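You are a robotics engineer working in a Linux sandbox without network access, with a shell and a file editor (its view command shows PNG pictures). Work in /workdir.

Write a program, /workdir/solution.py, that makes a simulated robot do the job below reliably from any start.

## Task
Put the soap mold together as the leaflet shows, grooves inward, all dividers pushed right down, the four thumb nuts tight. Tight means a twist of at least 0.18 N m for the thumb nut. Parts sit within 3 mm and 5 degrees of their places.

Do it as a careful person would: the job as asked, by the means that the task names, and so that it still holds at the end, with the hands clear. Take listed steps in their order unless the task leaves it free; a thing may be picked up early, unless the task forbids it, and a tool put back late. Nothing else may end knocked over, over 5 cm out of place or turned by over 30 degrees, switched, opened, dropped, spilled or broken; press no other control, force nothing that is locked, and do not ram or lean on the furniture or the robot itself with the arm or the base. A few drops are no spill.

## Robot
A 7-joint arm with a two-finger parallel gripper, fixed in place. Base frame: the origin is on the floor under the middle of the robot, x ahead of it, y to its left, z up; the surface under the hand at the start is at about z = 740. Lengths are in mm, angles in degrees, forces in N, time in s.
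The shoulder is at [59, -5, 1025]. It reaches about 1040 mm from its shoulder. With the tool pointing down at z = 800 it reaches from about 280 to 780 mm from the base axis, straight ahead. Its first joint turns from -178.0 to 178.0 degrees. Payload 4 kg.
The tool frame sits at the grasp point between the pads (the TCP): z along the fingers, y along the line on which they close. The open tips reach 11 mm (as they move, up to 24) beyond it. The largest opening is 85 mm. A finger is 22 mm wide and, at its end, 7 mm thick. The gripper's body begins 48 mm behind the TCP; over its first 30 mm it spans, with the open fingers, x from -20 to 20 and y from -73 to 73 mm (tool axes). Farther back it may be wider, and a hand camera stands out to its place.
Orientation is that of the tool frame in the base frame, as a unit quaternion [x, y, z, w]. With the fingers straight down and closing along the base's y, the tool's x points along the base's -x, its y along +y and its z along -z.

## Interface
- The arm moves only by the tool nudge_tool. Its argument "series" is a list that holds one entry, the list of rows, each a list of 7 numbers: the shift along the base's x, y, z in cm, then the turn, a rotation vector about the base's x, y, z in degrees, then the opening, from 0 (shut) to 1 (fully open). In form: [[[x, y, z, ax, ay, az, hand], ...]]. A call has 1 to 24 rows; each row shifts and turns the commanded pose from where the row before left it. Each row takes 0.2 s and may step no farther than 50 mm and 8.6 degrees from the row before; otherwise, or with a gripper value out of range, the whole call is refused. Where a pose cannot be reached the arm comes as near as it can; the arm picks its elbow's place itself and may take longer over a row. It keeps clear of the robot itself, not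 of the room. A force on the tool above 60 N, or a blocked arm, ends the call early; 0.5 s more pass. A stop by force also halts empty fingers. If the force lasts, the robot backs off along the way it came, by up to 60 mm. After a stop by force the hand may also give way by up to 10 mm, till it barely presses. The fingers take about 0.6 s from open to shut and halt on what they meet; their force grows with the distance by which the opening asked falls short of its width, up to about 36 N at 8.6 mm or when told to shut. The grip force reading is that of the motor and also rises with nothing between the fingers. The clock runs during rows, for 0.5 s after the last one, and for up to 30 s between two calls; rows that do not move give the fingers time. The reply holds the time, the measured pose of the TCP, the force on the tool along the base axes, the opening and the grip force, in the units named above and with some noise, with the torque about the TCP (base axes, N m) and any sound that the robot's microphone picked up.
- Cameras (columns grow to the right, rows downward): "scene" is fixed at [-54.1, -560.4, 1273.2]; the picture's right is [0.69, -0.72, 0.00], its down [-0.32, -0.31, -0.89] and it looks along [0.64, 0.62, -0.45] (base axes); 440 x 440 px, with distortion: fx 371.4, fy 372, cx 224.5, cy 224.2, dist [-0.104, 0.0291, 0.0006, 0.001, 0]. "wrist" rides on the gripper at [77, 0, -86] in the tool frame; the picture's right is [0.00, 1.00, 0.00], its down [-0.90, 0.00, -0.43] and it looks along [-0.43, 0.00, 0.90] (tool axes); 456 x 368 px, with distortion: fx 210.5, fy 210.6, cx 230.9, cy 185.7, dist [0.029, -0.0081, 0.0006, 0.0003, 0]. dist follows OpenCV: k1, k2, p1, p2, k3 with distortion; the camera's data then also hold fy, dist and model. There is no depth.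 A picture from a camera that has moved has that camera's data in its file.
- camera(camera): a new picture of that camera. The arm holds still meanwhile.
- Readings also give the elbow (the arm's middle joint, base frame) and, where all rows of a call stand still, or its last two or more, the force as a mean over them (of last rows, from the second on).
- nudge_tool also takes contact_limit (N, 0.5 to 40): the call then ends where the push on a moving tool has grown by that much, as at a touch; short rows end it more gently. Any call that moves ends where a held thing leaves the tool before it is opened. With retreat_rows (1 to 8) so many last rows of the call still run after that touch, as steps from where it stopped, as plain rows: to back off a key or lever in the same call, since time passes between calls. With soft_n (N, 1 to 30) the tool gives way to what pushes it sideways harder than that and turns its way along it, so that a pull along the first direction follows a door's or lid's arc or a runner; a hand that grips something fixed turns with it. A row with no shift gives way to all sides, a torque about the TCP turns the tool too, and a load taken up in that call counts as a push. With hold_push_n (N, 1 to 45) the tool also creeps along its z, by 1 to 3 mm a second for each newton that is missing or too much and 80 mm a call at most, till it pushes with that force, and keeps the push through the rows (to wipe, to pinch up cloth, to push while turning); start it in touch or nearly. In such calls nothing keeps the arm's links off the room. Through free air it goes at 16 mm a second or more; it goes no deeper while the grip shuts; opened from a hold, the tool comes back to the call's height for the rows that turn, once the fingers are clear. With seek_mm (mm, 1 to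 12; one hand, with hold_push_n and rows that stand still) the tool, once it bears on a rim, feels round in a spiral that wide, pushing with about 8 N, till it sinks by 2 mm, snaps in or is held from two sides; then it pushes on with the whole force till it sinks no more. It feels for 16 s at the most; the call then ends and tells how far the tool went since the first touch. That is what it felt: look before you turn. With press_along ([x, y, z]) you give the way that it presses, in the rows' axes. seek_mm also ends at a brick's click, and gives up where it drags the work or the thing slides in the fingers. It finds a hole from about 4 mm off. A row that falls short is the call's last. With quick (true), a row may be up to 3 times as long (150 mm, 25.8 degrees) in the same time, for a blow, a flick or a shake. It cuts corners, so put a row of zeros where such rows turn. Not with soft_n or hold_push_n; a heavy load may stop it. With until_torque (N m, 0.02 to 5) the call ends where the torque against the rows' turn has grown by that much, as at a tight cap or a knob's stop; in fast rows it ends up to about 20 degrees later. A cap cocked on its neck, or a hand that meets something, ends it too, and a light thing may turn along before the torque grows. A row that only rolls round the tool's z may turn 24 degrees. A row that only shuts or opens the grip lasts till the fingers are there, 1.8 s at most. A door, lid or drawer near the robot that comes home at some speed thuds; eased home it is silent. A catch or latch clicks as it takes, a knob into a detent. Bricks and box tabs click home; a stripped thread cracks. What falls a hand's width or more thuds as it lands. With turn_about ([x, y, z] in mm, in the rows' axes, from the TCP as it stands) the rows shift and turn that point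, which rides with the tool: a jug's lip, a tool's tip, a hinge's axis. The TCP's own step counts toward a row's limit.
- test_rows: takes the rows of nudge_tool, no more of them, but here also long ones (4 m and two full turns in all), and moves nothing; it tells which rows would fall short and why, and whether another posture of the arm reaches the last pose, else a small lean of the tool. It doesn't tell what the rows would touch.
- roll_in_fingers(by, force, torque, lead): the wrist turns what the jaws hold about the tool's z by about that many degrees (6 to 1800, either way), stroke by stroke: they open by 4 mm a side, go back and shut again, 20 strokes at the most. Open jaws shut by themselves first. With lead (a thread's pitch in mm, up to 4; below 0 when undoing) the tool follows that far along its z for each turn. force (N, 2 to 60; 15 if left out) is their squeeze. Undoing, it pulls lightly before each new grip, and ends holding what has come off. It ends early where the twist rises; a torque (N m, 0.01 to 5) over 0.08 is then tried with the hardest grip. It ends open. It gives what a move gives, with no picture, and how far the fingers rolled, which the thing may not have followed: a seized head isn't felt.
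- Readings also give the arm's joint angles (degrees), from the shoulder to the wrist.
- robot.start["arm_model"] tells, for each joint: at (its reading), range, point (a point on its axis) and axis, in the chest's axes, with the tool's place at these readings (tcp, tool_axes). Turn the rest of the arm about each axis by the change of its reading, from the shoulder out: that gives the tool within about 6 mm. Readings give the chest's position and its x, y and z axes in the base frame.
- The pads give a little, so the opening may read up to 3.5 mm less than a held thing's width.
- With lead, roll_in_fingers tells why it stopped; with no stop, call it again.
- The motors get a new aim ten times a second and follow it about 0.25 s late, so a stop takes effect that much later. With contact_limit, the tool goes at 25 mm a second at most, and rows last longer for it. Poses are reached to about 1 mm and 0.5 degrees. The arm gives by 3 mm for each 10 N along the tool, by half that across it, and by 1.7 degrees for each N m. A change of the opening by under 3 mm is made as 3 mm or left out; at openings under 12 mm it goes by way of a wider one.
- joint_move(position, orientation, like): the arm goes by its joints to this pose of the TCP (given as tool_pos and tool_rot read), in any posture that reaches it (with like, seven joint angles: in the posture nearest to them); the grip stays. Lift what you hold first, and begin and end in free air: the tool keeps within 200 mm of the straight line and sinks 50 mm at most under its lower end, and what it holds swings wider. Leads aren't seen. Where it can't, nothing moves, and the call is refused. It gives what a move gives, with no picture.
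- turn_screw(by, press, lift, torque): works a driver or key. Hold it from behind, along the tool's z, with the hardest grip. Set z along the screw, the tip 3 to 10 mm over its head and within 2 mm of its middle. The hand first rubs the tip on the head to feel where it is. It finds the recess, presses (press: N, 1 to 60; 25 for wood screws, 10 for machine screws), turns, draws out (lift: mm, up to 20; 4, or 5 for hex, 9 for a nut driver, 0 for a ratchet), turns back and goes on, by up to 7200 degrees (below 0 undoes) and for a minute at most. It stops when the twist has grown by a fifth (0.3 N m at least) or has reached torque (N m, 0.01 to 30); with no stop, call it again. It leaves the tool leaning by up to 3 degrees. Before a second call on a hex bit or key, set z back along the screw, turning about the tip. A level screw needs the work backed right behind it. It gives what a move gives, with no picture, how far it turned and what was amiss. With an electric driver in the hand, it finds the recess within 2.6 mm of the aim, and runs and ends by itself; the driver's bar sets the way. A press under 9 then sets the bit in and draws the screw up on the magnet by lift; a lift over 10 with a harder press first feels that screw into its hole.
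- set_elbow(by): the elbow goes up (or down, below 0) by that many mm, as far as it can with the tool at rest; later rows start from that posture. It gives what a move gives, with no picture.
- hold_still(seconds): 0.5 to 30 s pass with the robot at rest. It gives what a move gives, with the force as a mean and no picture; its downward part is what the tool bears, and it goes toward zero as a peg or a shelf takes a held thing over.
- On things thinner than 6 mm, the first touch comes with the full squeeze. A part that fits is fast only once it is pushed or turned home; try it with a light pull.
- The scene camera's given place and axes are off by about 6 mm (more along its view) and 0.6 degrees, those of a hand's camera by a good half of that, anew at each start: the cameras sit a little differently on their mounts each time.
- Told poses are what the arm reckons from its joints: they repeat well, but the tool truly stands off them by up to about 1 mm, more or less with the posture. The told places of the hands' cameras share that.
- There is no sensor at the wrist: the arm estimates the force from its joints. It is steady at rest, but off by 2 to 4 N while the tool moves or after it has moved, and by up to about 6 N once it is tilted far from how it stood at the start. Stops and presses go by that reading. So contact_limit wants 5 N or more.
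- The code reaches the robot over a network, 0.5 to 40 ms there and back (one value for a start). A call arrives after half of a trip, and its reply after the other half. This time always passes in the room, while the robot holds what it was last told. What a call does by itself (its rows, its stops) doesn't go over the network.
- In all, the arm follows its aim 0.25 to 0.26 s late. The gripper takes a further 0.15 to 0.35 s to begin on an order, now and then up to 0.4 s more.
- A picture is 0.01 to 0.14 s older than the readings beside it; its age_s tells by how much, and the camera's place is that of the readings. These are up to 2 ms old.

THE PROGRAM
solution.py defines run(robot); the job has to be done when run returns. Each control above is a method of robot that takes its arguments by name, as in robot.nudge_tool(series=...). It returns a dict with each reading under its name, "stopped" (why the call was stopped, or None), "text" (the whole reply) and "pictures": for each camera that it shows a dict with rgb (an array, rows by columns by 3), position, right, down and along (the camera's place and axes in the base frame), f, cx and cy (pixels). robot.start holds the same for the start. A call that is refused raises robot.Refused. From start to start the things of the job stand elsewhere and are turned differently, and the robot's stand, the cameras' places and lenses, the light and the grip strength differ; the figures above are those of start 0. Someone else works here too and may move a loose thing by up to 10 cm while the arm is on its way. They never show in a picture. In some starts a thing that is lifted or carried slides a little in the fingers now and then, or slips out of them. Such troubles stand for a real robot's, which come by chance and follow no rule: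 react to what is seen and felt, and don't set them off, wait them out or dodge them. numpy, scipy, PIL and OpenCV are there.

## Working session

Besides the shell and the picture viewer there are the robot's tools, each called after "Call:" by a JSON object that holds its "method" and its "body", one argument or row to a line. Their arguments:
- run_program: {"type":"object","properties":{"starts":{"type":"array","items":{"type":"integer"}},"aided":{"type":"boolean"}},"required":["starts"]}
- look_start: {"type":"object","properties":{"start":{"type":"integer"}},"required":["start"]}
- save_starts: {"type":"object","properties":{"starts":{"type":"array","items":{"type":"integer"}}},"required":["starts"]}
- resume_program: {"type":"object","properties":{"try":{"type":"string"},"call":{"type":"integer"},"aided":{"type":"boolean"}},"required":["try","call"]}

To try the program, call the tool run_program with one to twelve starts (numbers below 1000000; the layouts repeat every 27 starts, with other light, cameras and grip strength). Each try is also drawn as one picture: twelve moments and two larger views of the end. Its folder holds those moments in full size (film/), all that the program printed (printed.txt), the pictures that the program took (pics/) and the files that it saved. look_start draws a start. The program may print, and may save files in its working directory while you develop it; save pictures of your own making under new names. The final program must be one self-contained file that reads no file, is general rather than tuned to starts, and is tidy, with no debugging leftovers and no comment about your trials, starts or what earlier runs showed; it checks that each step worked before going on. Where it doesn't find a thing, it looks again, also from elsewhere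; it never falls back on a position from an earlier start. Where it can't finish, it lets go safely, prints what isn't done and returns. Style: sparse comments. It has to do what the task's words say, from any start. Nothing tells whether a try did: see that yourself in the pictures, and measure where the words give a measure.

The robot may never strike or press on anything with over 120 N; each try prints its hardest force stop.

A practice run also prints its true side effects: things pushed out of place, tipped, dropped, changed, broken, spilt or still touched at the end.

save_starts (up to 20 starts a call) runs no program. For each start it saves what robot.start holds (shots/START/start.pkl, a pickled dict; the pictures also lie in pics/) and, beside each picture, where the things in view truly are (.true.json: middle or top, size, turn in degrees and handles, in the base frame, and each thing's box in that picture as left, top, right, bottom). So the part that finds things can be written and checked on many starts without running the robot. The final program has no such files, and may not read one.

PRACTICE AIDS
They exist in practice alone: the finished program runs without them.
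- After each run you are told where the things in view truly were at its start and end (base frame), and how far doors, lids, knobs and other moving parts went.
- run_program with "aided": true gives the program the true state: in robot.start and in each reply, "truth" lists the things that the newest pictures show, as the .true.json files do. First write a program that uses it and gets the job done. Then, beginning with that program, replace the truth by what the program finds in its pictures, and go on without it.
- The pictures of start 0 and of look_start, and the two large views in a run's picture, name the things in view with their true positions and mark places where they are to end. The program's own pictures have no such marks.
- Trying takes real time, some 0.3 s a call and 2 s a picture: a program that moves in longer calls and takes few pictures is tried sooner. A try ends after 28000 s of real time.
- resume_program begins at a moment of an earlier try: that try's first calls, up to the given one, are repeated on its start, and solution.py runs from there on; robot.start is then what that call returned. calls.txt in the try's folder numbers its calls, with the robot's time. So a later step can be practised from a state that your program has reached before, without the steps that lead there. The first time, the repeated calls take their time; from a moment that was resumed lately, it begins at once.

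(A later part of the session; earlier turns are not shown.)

```bash
cd /workdir && ls && wc -l src/* && cat dev/final.sh dev/mk.sh dev/e12.py
```

```text
__pycache__
dev
pics
runs
shots
solution.py
src
src_013
src_014
src_017
src_019
src_020
src_021
src_023
src_024
src_031
src_033
start0
v
    70 src/00_head.py
   147 src/10_shapes.py
   194 src/20_vision.py
   318 src/30_search.py
   155 src/40_arm.py
   133 src/45_grasp.py
  1076 src/50_job.py
  2093 total
#!/bin/bash
# tidy build: no logging
cd /workdir; cat src/[0-8]*.py | grep -v '#DBG' | python3 -c "
import sys,re
s=sys.stdin.read()
s=re.sub(r'\n{4,}','\n\n\n',s)
s=re.sub(r'\n+(# -{64} )',r'\n\n\n\1',s)
open(sys.argv[1],'w').write(s.rstrip()+'\n')" ${1:-solution.py}
python3 -m py_compile ${1:-solution.py}; grep -nE '\b(log|rep|describe|keep_view|keep_job|truth_of|TRUE_NAME|VERBOSE|Spy|traceback|pickle|time)\b[(.\[]' ${1:-solution.py} | grep -v 'cv2.log'; wc ${1:-solution.py}
#!/bin/bash
cd /workdir; cat src/[0-8]*.py dev/dbg.py "$@" > solution.py; python3 -m py_compile solution.py

import random
def inject(job,rng,which):
    hover=job.hover
    def dropping(seat,like):
        i=job.seats.index(seat);arm=job.arm
        if i not in which: return hover(seat,like)
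        which.remove(i)
        goal=job.aim_of(seat,like)
        T=shifted(job.rest_of(seat,goal),Z*headroom(seat.shape))@inv(job.grip)
        path=[arm.aimed]
        for g in (raised(arm.aimed,TRAVEL_Z),raised(T,TRAVEL_Z)): path+=between(path[-1],g,45)
        n0=len(between(path[0],raised(arm.aimed,TRAVEL_Z),45));path=path[1:]
        k=rng.randint(min(n0,len(path)-2),max(len(path)-2,n0))
        arm.follow(path[:max(0,k-18)]);rows=[]
        for j,T in list(enumerate(path))[max(0,k-18):k+4]:
            row=np.round(difference(arm.aimed,T)/ROW_UNITS,2)
            arm.aimed=pose(arm.aimed[:3,3]+10*row[:3],turn(row[3:])@arm.aimed[:3,:3])
            rows.append([float(v) for v in (*row,(seat.shape.width+9)/85 if j>=k else 0)])
        arm.reading=arm.robot.nudge_tool(series=[rows]);arm.asked=seat.shape.width+9
        if arm.reading['stopped']: arm.aimed=arm.T
        log('INJECT',seat.shape.name,k,len(path))
        raise Dropped('injected')
    job.hover=dropping

class Enough(Exception): pass
def run(robot):
    robot=Spy(robot); job=Job(robot)
    rng=random.Random(int(sum(robot.start['tool_pos'])*10)+SEED)
    which=rng.sample(POOL,COUNT);inject(job,rng,which);last=max(which)
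    fill=job.fill
    def stop(seat):
        if job.seats.index(seat)>last: raise Enough()
        fill(seat)
    job.fill=stop
    try: job.find_base();job.survey();job.assemble()
    except Enough: print('ok')
    except Trouble as e: log('TROUBLE',e);print('trouble',e)
```

```bash
cd /workdir && cat src/00_head.py src/10_shapes.py src/20_vision.py
```

```text
"""Assembles the soap mold: sides, ends, long dividers, cross dividers, battens, thumb nuts.

Parts are found with the wrist camera by fitting their edge models. Lengths are in mm, angles in
degrees, poses are 4 x 4 matrices in the base frame.
"""
from collections import Counter, namedtuple
from contextlib import suppress
from itertools import islice, product

import cv2
import numpy as np
from scipy.ndimage import gaussian_filter1d
from scipy.spatial.transform import Rotation

X, Y, Z = np.eye(3)


def turn(vector):
    return Rotation.from_rotvec(np.asarray(vector, float), degrees=True).as_matrix()


def rotvec(R):
    return Rotation.from_matrix(R[:3, :3]).as_rotvec(degrees=True)


def pose(p=(0, 0, 0), R=np.eye(3)):
    T = np.eye(4)
    T[:3, :3], T[:3, 3] = R, p
    return T


def flat(x, y, z, yaw=0.0):
    return pose((x, y, z), turn(Z * yaw))


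def inv(T):
    return pose(-T[:3, :3].T @ T[:3, 3], T[:3, :3].T)


def apply(T, points):
    return np.asarray(points, float) @ T[:3, :3].T + T[:3, 3]


def shifted(T, by):
    return pose(T[:3, 3] + by, T[:3, :3])


def heading(v):
    return float(np.degrees(np.arctan2(v[1], v[0])))


def yaw_of(T):
    return heading(T[:3, 0])


def tilt_of(T):
    return float(np.degrees(np.arccos(np.clip(T[2, 2], -1, 1))))


def wrap(angle):
    return (angle + 180) % 360 - 180


def norm(v):
    return float(np.linalg.norm(v))


def unit(v):
    return v / np.maximum(np.linalg.norm(v, axis=-1, keepdims=True), 1e-9)


# ---------------------------------------------------------------- shapes
# A part's origin is the middle of its underside; x runs along it and its grooves face +y.

TABLE_Z, BOARD_Z = 740.0, 749.0
BASE_H, WALL_H, BATTEN_H, NUT_H, RAIL_H = 18.0, 45.0, 10.0, 15.0, 14.0
STUD_X, STUD_Y, STUD_TOP = 129.5, 92.0, 88.0
STUD_STEPS = np.array([STUD_TOP, 69.0])
END_X, LONG_Y, CROSS_X = 115.3, 28.0, 56.0
HOLE_R, NUT_R, COLLAR_R, COLLAR_H = 4.0, 13.7, 7.8, 4.2
LINER = (220.4, 164.4)
STUDS = [(sx * STUD_X, sy * STUD_Y) for sx in (-1, 1) for sy in (-1, 1)]


class Shape:
    """Points on a part's edges with their directions, and boxes that stand for its bulk."""

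    def __init__(self, name, length, width, height):
        self.name, self.length, self.width, self.height = name, length, width, height
        self.points, self.tangents = np.zeros((0, 3)), np.zeros((0, 3))
        self.boxes, self.barrels = np.zeros((0, 2, 3)), []

    def add(self, points, tangents):
        self.points = np.vstack([self.points, points])
        self.tangents = np.vstack([self.tangents, tangents])

    def line(self, a, b):
        a, b = np.array(a, float), np.array(b, float)
        size = norm(b - a)
        count = max(2, int(size / 2 if size < 12 else 3 + size / 5))
        margin = min(1.5, 0.35 * size) / size
        self.add(a + np.linspace(margin, 1 - margin, count)[:, None] * (b - a),
                 np.tile((b - a) / size, (count, 1)))

    def loop(self, corners, z):
        for a, b in zip(corners, corners[1:] + corners[:1]):
            self.line((*a, z), (*b, z))

    def circle(self, x, y, z, radius, count):
        a = np.arange(count) * 2 * np.pi / count
        self.add(np.c_[x + radius * np.cos(a), y + radius * np.sin(a), 0 * a + z],
                 np.c_[-np.sin(a), np.cos(a), 0 * a])

    def prism(self, corners, height):
        self.loop(corners, height)
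        self.loop(corners, 0.0)
        for c in corners:
            self.line((*c, 0), (*c, height))

    def box(self, x0, x1, y0, y1, z0, z1):
        self.boxes = np.r_[self.boxes, [[[x0, y0, z0], [x1, y1, z1]]]]


def rectangle(length, width):
    x, y = length / 2, width / 2
    return [(-x, -y), (x, -y), (x, y), (-x, y)]


def spans(length, gaps, gap):
    cuts = [-length / 2] + [g + s * gap / 2 for g in gaps for s in (-1, 1)] + [length / 2]
    return list(zip(cuts[::2], cuts[1::2]))


def grooved_board(name, length, width, at, groove, depth, holes=()):
    s, y = Shape(name, length, width, WALL_H), width / 2
    corners = rectangle(length, width)[:3]
    for g in (at, -at):
        corners += [(g + groove / 2, y), (g + groove / 2, y - depth),
                    (g - groove / 2, y - depth), (g - groove / 2, y)]
    s.prism(corners + [(-length / 2, y)], WALL_H)
    s.box(-length / 2, length / 2, -y, y - depth, 0, WALL_H)
    for a, b in spans(length, (-at, at), groove):
        s.box(a, b, -y, y, 0, WALL_H)
    for x in holes:
        s.circle(x, 0, WALL_H, HOLE_R, 16)
    return s


def divider(name, length, slots, upward, slot=4.6, width=4.0):
    s, y, half = Shape(name, length, width, WALL_H), width / 2, WALL_H / 2
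    cut, whole = (WALL_H, 0.0) if upward else (0.0, WALL_H)
    s.loop(rectangle(length, width), whole)
    s.box(-length / 2, length / 2, -y, y, min(whole, half), max(whole, half))
    for a, b in spans(length, slots, slot):
        corners = [(a, -y), (b, -y), (b, y), (a, y)]
        s.loop(corners, cut)
        s.box(a, b, -y, y, 0, WALL_H)
        for c in corners:
            s.line((*c, cut), (*c, whole if abs(c[0]) == length / 2 else half))
    return s


def slab(name, length, width, height):
    s = Shape(name, length, width, height)
    s.prism(rectangle(length, width), height)
    s.box(-length / 2, length / 2, -width / 2, width / 2, 0, height)
    return s


def batten_shape():
    s = slab('batten', 204.0, 34.0, BATTEN_H)
    for x in (-STUD_Y, STUD_Y):
        s.circle(x, 0, BATTEN_H, HOLE_R, 16)
    return s


def base_shape():
    s = slab('base', 300.0, 204.0, BASE_H)
    s.loop(rectangle(*LINER), BASE_H + 0.2)
    s.barrels = [(x, y, 3.0, STUD_TOP - 24, STUD_TOP - 3) for x, y in STUDS]
    return s


def nut_shape(hole=3.0):
    s = Shape('nut', 2 * NUT_R, 2 * NUT_R, NUT_H)
    for z, radius in ((0, hole), (0, COLLAR_R), (COLLAR_H, COLLAR_R), (COLLAR_H, NUT_R), (NUT_H, NUT_R), (NUT_H, hole)):
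        s.circle(0, 0, z, radius, 6 + int(2 * radius))
    s.barrels = [(0, 0, NUT_R, COLLAR_H + 1.5, NUT_H - 1.5)]
    for a in np.radians([15, 30, 45, 60, 75]):
        for radius, z0, z1 in ((COLLAR_R, 0, COLLAR_H + 0.2), (NUT_R, COLLAR_H, NUT_H)):
            s.box(-radius * np.cos(a), radius * np.cos(a), -radius * np.sin(a), radius * np.sin(a), z0, z1)
    return s


def blocks(name, boxes):
    s = Shape(name, 0, 0, 0)
    for x0, x1, y0, y1, z0, z1 in boxes:
        s.box(x0, x1, y0, y1, z0, z1)
        s.loop([(x0, y0), (x1, y0), (x1, y1), (x0, y1)], z1)
    return s


# in the frame of the board's top, whose y points away from the robot
BOARD = blocks('board', [(-440, 440, -170, 170, TABLE_Z - BOARD_Z, 0)])
RACKS = blocks('racks', [(x0, x1, s * y - 8, s * y + 8, 0, RAIL_H)
                         for x0, x1, y in ((180, 372, 68), (-375, -290, 60)) for s in (-1, 1)])
RACK_SLOTS = {'end': (-355, -310), 'long divider': (200, 238), 'cross divider': (276, 314, 352)}
TABLE_AREA = (-560, -222, 600, 195)
POSTS = blocks('studs', [(x - 3, x + 3, y - 3, y + 3, 0, STUD_TOP) for x, y in STUDS])
BASE = base_shape()
SIDE = grooved_board('side', 300.0, 20.0, END_X, 11.2, 5.0, (-STUD_X, STUD_X))
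END = grooved_board('end', 173.0, 10.0, LONG_Y, 5.0, 3.5)
LONG = divider('long divider', 226.0, (-CROSS_X, 0, CROSS_X), True)
CROSS = divider('cross divider', 162.0, (-LONG_Y, LONG_Y), False)
BATTEN = batten_shape()
NUT = nut_shape()


# ---------------------------------------------------------------- edge fitting

VIEW_ERROR = np.array([0.3, 0.3, 0.3, 0.05, 0.05, 0.05])
FIXED = np.zeros(6)


def tip_length(opening):
    """How far the fingertips reach beyond the TCP at this opening."""
    return float(np.interp(opening, [0, 20, 40, 60, 85], [24.3, 23.6, 21.8, 18.4, 11.0]))


def gripper_shape(opening):
    s, y, tip = Shape('gripper', 0, 0, 0), opening / 2, tip_length(opening)
    for side in (-1, 1):
        s.box(-13.5, 13.5, *sorted((side * (y - 1.5), side * (y + 11))), -50, tip + 2)
        s.box(-13.5, 13.5, *sorted((side * (y - 1.5), side * (y + 19))), -50, tip - 12)
        s.box(-22, 22, *sorted((side * (y - 6), side * 85)), -100, tip - 36)
    s.box(-22, 22, -55, 55, -120, -46)
    return s


class Part:
    def __init__(self, shape, T):
        self.shape, self.T = shape, T
        self.support, self.seen, self.spread = 0.0, 0, np.full(6, np.inf)
        self.merit, self.slack = 0.0, FIXED


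class View:
    """A wrist picture, taken with the hand at `hand` and the camera at `mount` on the hand."""

    def __init__(self, picture, hand, opening, mount):
        self.hand, self.mount, self.carried = hand, mount, []
        self.focal = np.array([picture['f'], picture.get('fy', picture['f'])])
        self.centre = np.array([picture['cx'], picture['cy']])
        self.dist = np.array(picture.get('dist', np.zeros(5)), float)
        self.rgb = np.asarray(picture['rgb'], np.float32)
        self.gripper = gripper_shape(opening)
        self.soft = cv2.GaussianBlur(self.rgb, (3, 3), 0.6)
        self.novel = np.ones(self.rgb.shape[:2], np.float32)

    @property
    def eye(self):
        return self.hand @ self.mount

    def project(self, points):
        """Pixels of these points, and which of them lie in the picture."""
        c = apply(inv(self.eye), points)
        depth = np.maximum(c[..., 2], 1.0)
        x, y = np.clip(c[..., 0] / depth, -1.5, 1.5), np.clip(c[..., 1] / depth, -1.5, 1.5)
        k1, k2, p1, p2, k3 = self.dist
        r = x * x + y * y
        g = 1 + r * (k1 + r * (k2 + r * k3))
        uv = np.stack([x * g + 2 * p1 * x * y + p2 * (r + 2 * x * x),
                       y * g + p1 * (r + 2 * y * y) + 2 * p2 * x * y], -1) * self.focal + self.centre
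        size = np.array(self.rgb.shape[1::-1])
        return uv, (c[..., 2] > 25) & (uv > 4).all(-1) & (uv < size - 5).all(-1)

    def hidden(self, points, parts):
        eye, out = self.eye[:3, 3], np.zeros(len(points), bool)
        for shape, T in [(p.shape, p.T) for p in parts + self.carried] + [(self.gripper, self.hand)] if len(points) else ():
            start, ends = (eye - T[:3, 3]) @ T[:3, :3], (points - T[:3, 3]) @ T[:3, :3]
            low, high = shape.boxes[:, 0] + 0.1, shape.boxes[:, 1] - 0.1
            if ((np.maximum(start, ends.max(0)) < low.min(0)) | (np.minimum(start, ends.min(0)) > high.max(0))).any():
                continue
            ray = (ends - start + 1e-9).T[:, None]
            a, b = (low - start).T[..., None] / ray, (high - start).T[..., None] / ray
            enter, leave = np.minimum(a, b).max(0), np.maximum(a, b).min(0)
            out |= ((enter < leave) & (enter < 1) & (leave > 0)).any(0)
        return out

    def colours(self, points, parts):
        """The colours at those of the points that are in sight."""
        uv, seen = self.project(points)
        u, v = np.round(uv[seen & ~self.hidden(points, parts)]).astype(int).T
        return self.soft[v, u]

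    def outline(self, part, scene):
        """The part's visible edge points: own coordinates, directions, pixels and pixel normals."""
        s, eye = part.shape, apply(inv(part.T), self.eye[:3, 3])
        points, tangents = [s.points], [s.tangents]
        for x, y, radius, z0, z1 in s.barrels:
            across = np.cross(unit(np.array([x - eye[0], y - eye[1], 0])), Z) * radius
            axis = np.linspace((x, y, z0), (x, y, z1), 6)
            points += [axis - across, axis + across]
            tangents += [np.tile(Z, (12, 1))]
        points, tangents = np.vstack(points), np.vstack(tangents)
        world = apply(part.T, points)
        uv, keep = self.project(world)
        keep[keep] = ~self.hidden(world[keep], [part] + [p for p in scene if p is not part])
        points, tangents, uv = points[keep], tangents[keep], uv[keep]
        along = self.project(apply(part.T, points + 0.2 * tangents))[0] - uv
        keep = np.linalg.norm(along, axis=1) > 0.03
        return points[keep], tangents[keep], uv[keep], unit(along[keep])[:, ::-1] * [1, -1]

    def explain(self, scene):
        """Marks the pixels whose edges belong to these parts."""
        self.novel = np.ones_like(self.novel)
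        for part in scene:
            for uv, normal in zip(*self.outline(part, scene)[2:]):
                ends = np.round(uv + np.outer((-2, 2), (normal[1], -normal[0]))).astype(np.int32)
                cv2.polylines(self.novel, [ends], False, 0, 5)

    def edges(self, uv, normal, reach):
        """Offset and relative strength of the colour edge nearest to each pixel along its normal."""
        steps = np.arange(-reach - 2, reach + 2.01, 0.5)
        along = normal[:, ::-1] * [-1, 1]
        profile = 0
        for side in (-1, 0, 1):
            at = (uv + side * along)[:, None] + normal[:, None] * steps[:, None]
            profile = profile + cv2.remap(self.rgb, at.astype(np.float32), None, cv2.INTER_CUBIC,
                                          borderMode=cv2.BORDER_REPLICATE) / 3
        slope = 2 * np.linalg.norm(gaussian_filter1d(profile, 1.3, axis=1, order=1, mode='nearest'), axis=2)
        peak = (slope >= np.roll(slope, 1, 1)) & (slope > np.roll(slope, -1, 1)) & (np.abs(steps) <= reach)
        merit = np.minimum(slope, 30) * peak * np.exp(-(steps / reach) ** 2)
        i, k = np.clip(merit.argmax(1), 1, len(steps) - 2), np.arange(len(uv))
        a, b, c = slope[k, i - 1], slope[k, i], slope[k, i + 1]
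        offset = steps[i] + 0.25 * np.clip((a - c) / np.minimum(a - 2 * b + c, -1e-6), -1, 1)
        return offset, b * peak[k, i] / (3 + 0.02 * profile[k, i].mean(1))


def crowded(uv, normal):
    """Edge points that lie too near to a parallel edge to be told from it."""
    d = uv[:, None] - uv[None]
    across = np.abs((d * normal[:, None]).sum(2))
    return ((across > 0.5) & (across < 2.8) & ((d ** 2).sum(2) < 36) & (np.abs(normal @ normal.T) > 0.98)).any(1)


def twist(x):
    return pose(x[:3], turn(x[3:]))


def untwist(T):
    return np.r_[T[:3, 3], rotvec(T)]


def lever(gradient, points):
    return np.c_[gradient, np.radians(np.cross(points, gradient))]


def fit(views, parts, slack, scene=(), reaches=(6, 4, 2.5, 2, 1.5, 1.5), view_error=VIEW_ERROR, mount_error=FIXED):
    """Moves the parts (and the views, a little) until the model edges lie on the pictures' edges.

    slack holds the deviations to expect of a part along and about its own axes. With mount_error
    the camera's mount, which all views share, is corrected as well.
    """
    scene = list(parts) + [p for p in scene if p not in parts]
    n, m = len(parts), len(views)
    sigma = np.r_[np.broadcast_to(slack, (n, 6)).ravel(), np.tile(view_error, m), mount_error] + 1e-4
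    first, told, mount = [p.T for p in parts], [v.hand for v in views], views[0].mount
    told_mount = mount.copy()
    for reach in reaches:
        found = []
        for j, view in enumerate(views):
            for i, part in enumerate(parts):
                points, tangents, uv, normal = view.outline(part, scene)
                if len(points):
                    offset, strength = view.edges(uv, normal, reach)
                    found.append((i, j, points, np.abs(tangents).argmax(1), normal, uv + normal * offset[:, None],
                                  np.where(crowded(uv, normal), 0.1, 1), strength))
        for _ in range(3):
            state = np.concatenate([untwist(inv(a) @ p.T) for a, p in zip(first, parts)]
                                   + [untwist(inv(a) @ v.hand) for a, v in zip(told, views)]
                                   + [untwist(inv(told_mount) @ mount)])
            H, g = np.diag(sigma ** -2), state / sigma ** 2
            seen, good = np.zeros((n, 3)), np.zeros((n, 3))
            for i, j, points, axis, normal, edge, weight, strength in found:
                view, T = views[j], parts[i].T
                world = apply(T, points)
                miss = ((view.project(world)[0] - edge) * normal).sum(1)
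                c = apply(inv(view.eye), world)
                slope = np.c_[normal, -(normal * c[:, :2]).sum(1) / c[:, 2]] * view.focal[0] / c[:, 2:]
                out = slope @ view.eye[:3, :3].T
                J = np.c_[lever(out @ T[:3, :3], points),
                          -lever(out @ view.hand[:3, :3], apply(inv(view.hand), world)), -lever(slope, c)]
                w = weight * np.clip(strength - 0.6, 0, 1.5) / (1 + (miss / max(0.3, reach / 4)) ** 2) ** 2 / 0.24
                at = np.r_[6 * i:6 * i + 6, 6 * (n + j):6 * (n + j) + 6, 6 * (n + m):6 * (n + m) + 6]
                H[np.ix_(at, at)] += J.T @ (J * w[:, None])
                g[at] += J.T @ (w * miss)
                seen[i] += np.bincount(axis, weight, 3)
                good[i] += np.bincount(axis, weight * (np.abs(miss) < 0.75) * (strength > 0.8), 3)
            step = -np.linalg.solve(H, g).reshape(-1, 6)
            mount[:] = mount @ twist(step[-1])
            for part, x in zip(parts, step):
                part.T = part.T @ twist(x)
            for view, x in zip(views, step[n:]):
                view.hand = view.hand @ twist(x)
    spread = np.sqrt(np.diag(np.linalg.inv(H))).reshape(-1, 6)
    for i, part in enumerate(parts):
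        share = np.sqrt(seen[i]) + 1e-6
        part.seen, part.spread = int(seen[i].sum()), spread[i]
        part.support = float((good[i] / share).sum() / share.sum())
```

```bash
cd /workdir && cat src/30_search.py src/40_arm.py
```

```text
# ---------------------------------------------------------------- searching

CELL = 2.0
RING = np.array([turn(Z * angle) @ X for angle in range(0, 360, 30)])
WORK_AREA = (280.0, -600.0, 960.0, 800.0)
# log(green / red), log(blue / green), least and greatest brightness
COLOURS = {'base': (-0.02, -0.04, 150, 999), 'side': (-0.38, -0.47, 45, 170), 'end': (-0.38, -0.47, 45, 170),
           'long divider': (-0.01, -0.03, 110, 999), 'cross divider': (0.16, 0.07, 70, 999),
           'batten': (-0.28, -0.23, 25, 190), 'nut': (0.0, 0.0, 0, 100)}


def likeness(rgb, shape):
    warm, yellow, darkest, lightest = COLOURS[shape.name]
    r, g, b = cv2.split(cv2.log(rgb + 4))
    light = rgb.mean(2)
    return (np.exp(-((g - r - warm) / 0.16) ** 2 - ((b - g - yellow) / 0.18) ** 2)
            * np.clip(np.minimum(light - darkest, lightest - light) / 20 + 1, 0, 1))


class Plan:
    """The views laid into one level plane: where they agree on edges and on a part's colour."""

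    def __init__(self, views, shape, z, area):
        self.corner = np.array(area[:2])
        x, y = np.meshgrid(*[np.arange(a, b, 4 * CELL) + 2 * CELL for a, b in zip(area, area[2:])], indexing='ij')
        grid, size = np.stack([x, y, 0 * x + z], -1), (4 * x.shape[1], 4 * x.shape[0])
        total, count = np.zeros((3, *size[::-1]), np.float32), 1e-3
        for view in views:
            uv, seen = view.project(grid)
            seen[seen] = ~view.hidden(grid[seen], [])
            if not seen.any():
                continue
            seen = cv2.resize(seen.astype(np.float32), size) > 0.9
            rgb, novel = (cv2.remap(m, cv2.resize(uv.astype(np.float32), size), None, cv2.INTER_LINEAR)
                          for m in (view.soft, view.novel))
            gx, gy = (cv2.Sobel(cv2.log(rgb + 12), -1, *d, scale=1 / 8) for d in ((0, 1), (1, 0)))
            xx, yy, xy = (cv2.GaussianBlur(cv2.transform(m, np.ones((1, 3))), (3, 3), 0)
                          for m in (gx * gx, gy * gy, gx * gy))
            scale = novel / (xx + yy + 0.004)
            total += np.array([(yy - xx) * scale, -2 * xy * scale, likeness(rgb, shape)]) * seen
            count = count + seen.astype(np.float32)
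        self.margin = int((shape.length / 2 + 30) / CELL)
        self.cos, self.sin, self.colour = np.pad(total / count, [(0, 0)] + [(self.margin,) * 2] * 2, 'edge')
        self.size = total.shape[1:]

    def mean(self, layer, offsets):
        """For each cell, the mean of the layer at these offsets from it."""
        out = np.zeros(self.size, np.float32)
        for i, j in np.round(np.asarray(offsets) / CELL).astype(int) + self.margin:
            out += layer[i:i + self.size[0], j:j + self.size[1]]
        return out / len(offsets)

    def peaks(self, score, count, least, apart):
        for _ in range(count):
            cell = np.unravel_index(score.argmax(), score.shape)
            if score[cell] < least:
                return
            yield cell, self.corner + (np.array(cell) + 0.5) * CELL
            cv2.circle(score, (int(cell[1]), int(cell[0])), int(apart / CELL), 0, -1)

    def rectangles(self, length, width, count):
        """Middles and headings of the best matches to a rectangle."""
        along, across = np.linspace(-0.5, 0.5, 10) * (length - 8), np.array([-0.3, 0.3]) * width
        flanks = [(u, s * width / 2) for u in along for s in (-1, 1)]
        tips = [(s * length / 2, v) for v in across for s in (-1, 1)]
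        beyond = [(s * (length / 2 + 10), v) for v in across for s in (-1, 1)]
        face = [(u, across[i % 2] * (width > 8)) for i, u in enumerate(along)]
        best, yaws = np.zeros(self.size, np.float32), np.zeros(self.size, np.float32)
        for yaw in np.linspace(0, 180, int(length / 3), endpoint=False):
            R, a = turn(Z * yaw)[:2, :2].T, np.radians(2 * yaw)
            edge = self.cos * np.float32(np.cos(a)) + self.sin * np.float32(np.sin(a))
            score = (np.maximum(self.mean(edge, flanks @ R) - 0.15 * self.mean(edge, tips @ R), 0)
                     * (self.mean(self.colour, face @ R) - 0.15 * self.mean(self.colour, beyond @ R)))
            yaws[score > best] = yaw
            best = np.maximum(best, score)
        return [(*xy, yaws[cell]) for cell, xy in self.peaks(best, count, 0.12, 24)]

    def discs(self, radius, count):
        ring = RING[:, :2]
        inside = self.mean(self.colour, np.r_[ring[::2] * 0.4 * radius, ring * 0.7 * radius])
        score = inside - 1.2 * self.mean(self.colour, ring * (radius + 12))
        return [(*xy, 0.0) for _, xy in self.peaks(score, count, 0.2, 1.7 * radius)]


HALF_TURN = flat(0, 0, 0, 180)
# rough height of the top of a loose part, and how loosely it may lie (mm and degrees)
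RESTING = {SIDE: (792.0, (6, 6, 5, 2, 2, 3)), END: (793.0, (6, 6, 4, 1.5, 1.5, 3)),
           LONG: (794.0, (6, 3, 2, 1, 1, 3)), CROSS: (794.0, (6, 3, 2, 1, 1, 3)),
           BATTEN: (755.0, (8, 8, 6, 12, 4, 4)), NUT: (760.0, (5, 5, 6, 20, 20, 0))}


def around(point, reach):
    return (point[0] - reach, point[1] - reach, point[0] + reach, point[1] + reach)


def middle(part):
    return apply(part.T, (0, 0, part.shape.height / 2))


def gap(points, part):
    """Distances of these points from the part's bulk."""
    local, boxes = apply(inv(part.T), points)[..., None, :], part.shape.boxes
    return np.linalg.norm(np.maximum(np.maximum(boxes[:, 0] - local, local - boxes[:, 1]), 0), axis=-1).min(-1)


def core(part):
    """Points spread over the middle plane of a part."""
    s = part.shape
    across = (Y if s.width > s.height else Z) * (max(s.width, s.height) / 2 - 8)
    line = np.linspace(-1, 1, 15)[:, None] * X * (s.length / 2 - 8) + Z * s.height / 2
    return apply(part.T, np.r_[line - across, line, line + across])


def overlap(a, b):
    return (gap(core(a) + 3 * Z, b) < 0.25 * min(a.shape.width, a.shape.height) + 1).sum() > 2


def credible(part, scene):
    """Whether enough of a fitted part is in sight, and it is not sunk into anything."""
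    return (part.support > 0.4 and part.seen > 15 + 0.6 * part.shape.length
            and apply(part.T, part.shape.points)[:, 2].min() > TABLE_Z - 6 and not any(overlap(part, p) for p in scene))


def standing(part, views, scene):
    """How well the views bear out a part: by its edges, if they are not other parts' edges, and by its colour."""
    if not credible(part, scene):
        return 0.0
    pixels = [np.round(v.outline(part, scene)[2]).astype(int).T for v in views]
    novel = np.concatenate([v.novel[rows, columns] for v, (columns, rows) in zip(views, pixels)]).mean()
    colours = np.vstack([v.colours(core(part), scene) for v in views] + [np.zeros((1, 3), np.float32)])
    return (part.support * np.sqrt(min(1, part.seen / (1.5 * part.shape.length + 60))) * min(1, 0.35 + novel)
            * min(1, 0.4 + likeness(colours[None], part.shape).mean()))


def poise(part, props):
    """A factor against a part that is not borne by the table or the props, if given, on all sides of its middle."""
    points = apply(part.T, part.shape.points)
    feet = points[np.min([points[:, 2] - TABLE_Z] + [gap(points, p) for p in props], axis=0) < 5] - middle(part)
    return 1.0 if not props or len(feet) and (feet @ RING.T).max(0).min() > -6 else 0.6


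def fallen(part):
    return part.shape is not NUT and tilt_of(part.T) > 20


def about_middle(shape, vector):
    return pose(Z * shape.height / 2, turn(vector)) @ flat(0, 0, -shape.height / 2)


def ways_round(part):
    """The poses of a part that differ only in where its grooves or slots are."""
    turns = {SIDE: [Z], END: [Z], LONG: [X], CROSS: [X]}.get(part.shape, [])
    return [part.T] + [part.T @ about_middle(part.shape, 180 * axis) for axis in turns]


def nut_rests(nut, views, floor):
    """For each way in which a nut may lie about here, the pose that best fills the nut-coloured patches.

    Gives that pose, its slack and a merit.
    """
    centre, half, play = middle(nut), 24, 12
    cells = np.moveaxis(np.mgrid[-half - play:half + play + 1, -half - play:half + play + 1, 0:1][..., 0], 0, -1) + centre
    patches = []
    for view in views:
        uv, seen = view.project(cells)
        seen[seen] = ~view.hidden(cells[seen], [])
        if seen[half + play, half + play]:
            rgb = cv2.remap(view.soft, uv.astype(np.float32), None, cv2.INTER_LINEAR)
            patch = np.maximum(likeness(rgb, NUT), np.clip((45 - rgb.mean(2)) / 15, 0, 0.5)) - 0.5
            patches.append((view.eye[:3, 3], (patch * seen).astype(np.float32)))
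    ring = np.c_[np.cos(np.arange(16) * np.pi / 8), np.sin(np.arange(16) * np.pi / 8), np.zeros(16)]
    # blur takes about a millimetre off a patch
    drums = [np.r_[ring * (r - 1) + Z * (z + 1), ring * (r - 1) + Z * (NUT_H - 1)] for r, z in ((COLLAR_R, 0), (NUT_R, COLLAR_H))]

    def match(height, way, tilt):
        T, score = pose((*centre[:2], height), turn(Z * way) @ turn(Y * tilt)) @ flat(0, 0, -NUT_H / 2), np.zeros((1, 1))
        for eye, patch in patches:
            mask = np.zeros((2 * half + 1,) * 2, np.uint8)
            for rays in (apply(T, drum) - eye for drum in drums):
                shadow = (eye + rays * (centre[2] - eye[2]) / rays[:, 2:] - centre)[:, 1::-1] + half
                cv2.fillConvexPoly(mask, cv2.convexHull(np.int32(16 * shadow)), 1, shift=4)
            score = score + cv2.matchTemplate(patch, mask.astype(np.float32), cv2.TM_CCORR) / (len(patches) * np.pi * NUT_R ** 2)
        return score.max(), shifted(T, (*np.subtract(np.unravel_index(score.argmax(), score.shape), play), 0))

    levels = {floor(centre[:2] + 10 * r[:2]) for r in ring[::4]}
    ways = [([(z + NUT_H / 2, 0, tilt) for z in levels], (2, 2, 0.2, 0.3, 0.3, 0), 0.11) for tilt in (0, 180)]
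    ways += [([(z + NUT_R - 0.3, quarter + way, 90) for z in levels for way in range(-45, 45, 15)], (0.3, 2, 2, 8, 1, 0), 0.11)
             for quarter in range(0, 360, 90)]
    ways += [([(min(levels) + 9 + tilt / 15, way, abs(over - tilt)) for tilt in (20, 42) for way in range(0, 360, 45)],
              (3, 3, 3, 15, 15, 0), 0) for over in (0, 180)]
    rests = [(*max((match(*w) for w in poses), key=lambda m: m[0]), slack, bonus) for poses, slack, bonus in ways]
    best = max(r[0] for r in rests)
    return [(T, slack, bonus + 3 * (score - best)) for score, T, slack, bonus in rests]


def refine(part, views, scene, floor):
    """Fits a loose part, trying the ways round that a rough search can't tell apart."""
    shape, tries = part.shape, []
    slack = RESTING[shape][1] if tilt_of(part.T) < 3 or shape is BATTEN else (5, 5, 5, 6, 4, 4)
    starts = [(T, slack, -0.1 * (tilt_of(T) > 150)) for T in ways_round(part)]
    for T, slack, merit in nut_rests(part, views, floor) if shape is NUT else starts:
        tries.append(Part(shape, T))
        fit(views, tries[-1:], slack, scene, (4, 2.5, 1.5, 1.5), FIXED)
        tries[-1].slack, tries[-1].merit = slack, tries[-1].support + merit
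        log('      try', describe(tries[-1]), '%.2f' % merit) if VERBOSE else 0  #DBG
    return max(tries, key=lambda p: p.merit)


def find_fallen(shape, views, area, scene, props):
    """The likeliest part of this shape in the area, in whatever way it has come to lie; may be none."""
    plain, size = slab(shape.name, shape.length, shape.width, shape.height), (0, shape.width, shape.height)

    def fitted(model, T, slack, reaches):
        part = Part(model, T)
        fit(views, [part], slack, scene, reaches, FIXED)
        part.merit, part.slack = standing(part, views, scene) * poise(part, props), slack
        return part

    tries = []
    for z in (755, 770, 790, 810, 830, 855):
        plan = Plan(views, shape, z, area)
        for rolls in ((90, 50, -50), (20, -20), (0,)):
            for x, y, yaw in plan.rectangles(shape.length, np.abs(turn(X * rolls[0])[1]) @ size, 3):
                for roll, pitch in product(rolls, (0, -10, 10, -20, 20) if z > 760 else (0,)):
                    T = flat(x, y, z - 0.4 * np.abs(turn(X * roll)[2]) @ size - shape.height / 2, yaw)
                    T = T @ about_middle(shape, Y * pitch) @ about_middle(shape, X * roll)
                    tries.append(fitted(plain, T, (10, 10, 10, 20, 8, 8), (9, 6, 4, 2.5, 1.5)))
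    if not tries:
        return []
    for p in sorted(tries, key=lambda p: -p.merit)[:6 * VERBOSE]: log('     try', describe(p), '%.2f' % p.merit, poise(p, props))  #DBG
    best = Part(shape, max(tries, key=lambda p: p.merit).T)
    if tilt_of(best.T) > 90:
        best.T = best.T @ about_middle(shape, 180 * X)
    best = max((fitted(shape, T @ flat(x, 0, 0), (10, 5, 5, 6, 4, 4), (6, 4, 2.5, 1.5, 1.5))
                for T in ways_round(best) for x in (0, -14, 14, -28, 28)), key=lambda p: p.merit)
    log('    fallen', describe(best), '%.2f' % best.merit)  #DBG
    return [best] if best.merit > 0.45 else []


def find(shape, views, area, scene, floor, count, props=()):
    """The likeliest loose parts of this shape in the area, the best first. Nothing in scene is found.

    With props, the things that it may lie on, a part is also looked for as fallen.
    """
    z = RESTING[shape][0]
    for view in views if props else ():
        view.explain(scene)
    plan = Plan(views, shape, z, area)
    known = sum(p.shape is shape for p in scene)
    guesses = (plan.discs(NUT_R, count + known + 4) if shape is NUT
               else plan.rectangles(shape.length, shape.width, count + known + 3))
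    guesses = [Part(shape, flat(x, y, z - shape.height, yaw)) for x, y, yaw in guesses]
    found = []

    def admit(part):
        rivals = [p for p in found if overlap(part, p) or overlap(p, part)]
        if all(part.merit > p.merit for p in rivals):
            found[:] = [p for p in found if p not in rivals] + [part]

    for rank, part in enumerate(g for g in guesses if not any(overlap(g, p) for p in scene)):
        part = refine(part, views, scene + [p for p in found if not overlap(part, p)], floor)
        part.merit = part.support - 0.1 * rank if shape is NUT else standing(part, views, scene) - 0.02 * rank
        log('    cand', describe(part))  #DBG
        if credible(part, scene) and (shape is NUT or part.merit > 0.33):
            admit(part)
    sure = [p for p in found if p.support > 0.75]
    if props and shape is not NUT and len(sure) < count:
        for part in find_fallen(shape, views, area, scene + sure, props):
            admit(part)
    return sorted(found, key=lambda p: -p.merit)[:count]


def slid(part, views, scene):
    """The best fit of a long part among places along its length, where its flanks fit equally well."""
    tries = [Part(part.shape, T @ flat(x, 0, 0)) for T in ways_round(part) for x in (-24, -16, -8, 8, 16, 24)]
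    for other in tries:
        fit(views, [other], part.slack, scene, (4, 2.5, 1.5, 1.5), FIXED)
        other.slack = part.slack
    return max([part] + tries, key=lambda p: (p.support - 0.08 * (p is not part)) * min(1, p.seen / (0.8 * part.seen + 1)))


def calibrate(views, rough):
    """Corrects the camera's mount, which all views share; gives the base, with the support of its worst view."""
    mount, hands = views[0].mount, [v.hand for v in views]

    def trial(start, T):
        mount[:], base = start, Part(BASE, T)
        fit(views, [base], (20, 20, 0.2, 0.05, 0.05, 10), reaches=(10, 7, 4, 3, 2, 1.5, 1.5),
            mount_error=(4, 4, 4, 0.4, 0.4, 0.4))
        singles = [Part(BASE, base.T) for _ in views]
        for view, hand, single in zip(views, hands, singles):
            fit([view], [single], FIXED, reaches=(1.5,), view_error=FIXED)
            view.hand = hand
        worst = min(p.support for p in singles)
        base.merit, base.support = 2 * base.support + worst, worst
        log('   calibrate', describe(base), base.merit, np.array([p.support for p in singles]))  #DBG
        return base, mount.copy()

    starts = [(shifted(mount, (x, y, 0)), shifted(rough.T, hands[0][:3, :3] @ (x, y, 0) * [1, 1, 0]))
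              for x, y in product((0, -6, 6), repeat=2)]
    tries = sorted((trial(*start) for start in starts), key=lambda t: -t[0].merit)
    tries += [trial(start, base.T) for base, start in tries[:3]]
    base, mount[:] = max(tries, key=lambda t: t[0].merit)
    return base


def merged(parts):
    """One rigid part, in the frame of the first, for parts that stand square to it."""
    whole = Shape('mold', 300.0, 204.0, STUD_TOP)
    for part in parts:
        T, s = inv(parts[0].T) @ part.T, part.shape
        whole.add(apply(T, s.points), s.tangents @ T[:3, :3].T)
        whole.barrels += [(*apply(T, (x, y, 0))[:2], r, z0 + T[2, 3], z1 + T[2, 3]) for x, y, r, z0, z1 in s.barrels]
        boxes = np.sort(apply(T, s.boxes), axis=1)
        whole.boxes = np.r_[whole.boxes, boxes + [[0.3], [-0.3]]]
    return Part(whole, parts[0].T)

# ---------------------------------------------------------------- arm

DOWN = np.diag([1.0, -1.0, -1.0])
SHOULDER = np.array([60.0, 0.0, 1025.0])
UPPER_ARM, FOREARM, WRIST_TO_TCP = 420.8, 314.3, 309.5
FULL_OPENING, WRIST_BEND = 85.0, 112.0
ROW_UNITS = np.array([10, 10, 10, 1, 1, 1])
OUT_OF_REACH, LEANT = 'out of reach', 'leant on'


class Trouble(Exception):
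    """A step did not work."""


class Dropped(Trouble):
    """A part has left the fingers."""


def aim(p, side=0.0, lean=0.0):
    """A hand pose pointing down with its camera toward heading `side`, leaning toward the camera."""
    return pose(p, turn(Z * side) @ turn(-Y * lean) @ DOWN)


def wrist_of(T):
    return T[:3, 3] - WRIST_TO_TCP * T[:3, 2] - SHOULDER


def lean_and_roll(T):
    """The hand's lean as a rotation vector, and its roll measured from the arm's own heading."""
    axis = np.cross(-Z, T[:3, 2])
    lean = unit(axis) * np.degrees(np.arctan2(norm(axis), -T[2, 2]))
    return lean, wrap(heading(turn(-lean) @ T[:3, 0]) - heading(wrist_of(T)))


def elbow_angles(w):
    """The upper arm's angle from upright and the elbow's bend for this place of the wrist."""
    d = min(norm(w), UPPER_ARM + FOREARM - 1)
    bend = 180 - np.degrees(np.arccos((UPPER_ARM ** 2 + FOREARM ** 2 - d * d) / (2 * UPPER_ARM * FOREARM)))
    lift = np.degrees(np.arccos((UPPER_ARM ** 2 + d * d - FOREARM ** 2) / (2 * UPPER_ARM * d)))
    return 90 - np.degrees(np.arcsin(w[2] / norm(w))) - lift, bend


def reachable(T, stretch=726.0):
    w = wrist_of(T)
    if not (248 < norm(w) < stretch and norm(w[:2]) > 150):
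        return False
    slope = np.radians(sum(elbow_angles(w)))
    forearm = np.r_[np.sin(slope) * unit(w[:2]), np.cos(slope)]
    return forearm @ T[:3, 2] > np.cos(np.radians(WRIST_BEND)) and abs(lean_and_roll(T)[1]) < 160 - 50 * abs(T[2, 1])


def elbow_up(T):
    """Joint angles near those that reach T with the elbow on top."""
    w = wrist_of(T)
    (upper, bend), (lean, roll) = elbow_angles(w), lean_and_roll(T)
    return [float(a) for a in (heading(w), upper, 0, bend, 0, 180 - upper - bend - norm(lean), roll)]


def difference(A, B):
    return np.r_[B[:3, 3] - A[:3, 3], rotvec(B[:3, :3] @ A[:3, :3].T)]


def between(A, B, step, angle=8.0):
    """Poses from A to B, easing in and out; the wrist never rolls through its stop."""
    (lean_a, roll_a), (lean_b, roll_b) = lean_and_roll(A), lean_and_roll(B)
    side_a, side_b = roll_a + heading(wrist_of(A)), roll_b + heading(wrist_of(B))
    size = max(norm(B[:3, 3] - A[:3, 3]) / step, (norm(lean_b - lean_a) + abs(side_b - side_a)) / angle)
    count = max(1, int(np.ceil(size)))
    paces = np.r_[0.5, np.ones(count - 1), 0.5] if count > 1 else np.ones(1)
    return [pose(A[:3, 3] + s * (B[:3, 3] - A[:3, 3]),
                 turn(lean_a + s * (lean_b - lean_a)) @ turn(Z * (side_a + s * (side_b - side_a))) @ DOWN)
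            for s in np.cumsum(paces) / paces.sum()]


class Arm:
    def __init__(self, robot):
        self.robot, self.reading = robot, robot.start
        self.asked = FULL_OPENING
        self.aimed = self.T
        picture = robot.start['pictures']['wrist']
        u, _, vt = np.linalg.svd(np.array([picture[k] for k in ('right', 'down', 'along')], float).T)
        self.mount = inv(self.T) @ pose(picture['position'], u @ vt)

    @property
    def T(self):
        return pose(self.reading['tool_pos'], Rotation.from_quat(self.reading['tool_rot']).as_matrix())

    @property
    def opening(self):
        return self.reading['grip_width']

    @property
    def force(self):
        return np.array(self.reading['contact_force'])

    def call(self, control, **arguments):
        try:
            self.reading = control(**arguments)
        except self.robot.Refused as refusal:
            raise Trouble(f'a move was refused ({refusal})') from refusal

    def look(self):
        return View(self.robot.camera(camera='wrist')['pictures']['wrist'], self.T, self.opening, self.mount)

    def follow(self, path, **options):
        """Runs through these poses, one a row; tells why the arm was stopped, if it was."""
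        for i in range(0, len(path), 24):
            rows, end = [], self.aimed
            for T in path[i:i + 24]:
                row = np.round(difference(end, T) / ROW_UNITS, 2)
                end = pose(end[:3, 3] + 10 * row[:3], turn(row[3:]) @ end[:3, :3])
                rows.append([float(v) for v in (*row, self.asked / FULL_OPENING)])
            self.call(self.robot.nudge_tool, series=[rows], **options)
            stop = self.reading['stopped'] or next((s for s in (LEANT, OUT_OF_REACH) if s in self.reading['text']), None)
            self.aimed = self.T if stop else end
            if stop:
                if 'left the tool' in stop:
                    raise Dropped('a part slipped out of the fingers')
                return stop
        return None

    def move(self, *goals, step=45.0, **options):
        path = [self.aimed]
        for goal in goals:
            path += between(path[-1], goal, step)
        return self.follow(path[1:], **options)

    def slide(self, by, step=45.0, **options):
        return self.move(shifted(self.aimed, by), step=step, **options)

    def grip(self, opening):
        self.asked = float(np.clip(opening, 0, FULL_OPENING))
        self.follow([self.aimed])

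    def spin(self, by):
        """Turns the hand on the spot, to the left as seen from above."""
        start = self.aimed
        return self.follow([start @ flat(0, 0, 0, -a) for a in np.linspace(0, by, int(abs(by) / 8) + 2)[1:]])

    def roll(self, by, torque):
        """Screws what is between the fingers and unwinds the wrist; gives the angle rolled and why it stopped."""
        self.call(self.robot.roll_in_fingers, by=by, force=15, torque=torque, lead=float(np.sign(by)))
        self.aimed, self.asked = self.T, self.opening
        rolled, stop, wrist = (self.reading[key] for key in ('fingers rolled', 'stopped', 'joint angles'))
        log('  roll', by, rolled, stop, self.T[:3, 3], lean_and_roll(self.T)[1], wrist)  #DBG
        self.spin(np.clip(wrist[6], -100, 100) - wrist[6])
        return rolled, stop

    def unfold(self, T):
        """Goes to T by the joints, into the posture with the elbow on top."""
        self.call(self.robot.joint_move, position=[float(v) for v in T[:3, 3]], like=elbow_up(T),
                  orientation=[float(v) for v in Rotation.from_matrix(T[:3, :3]).as_quat()])
        self.aimed = self.T if self.reading['stopped'] else T
```

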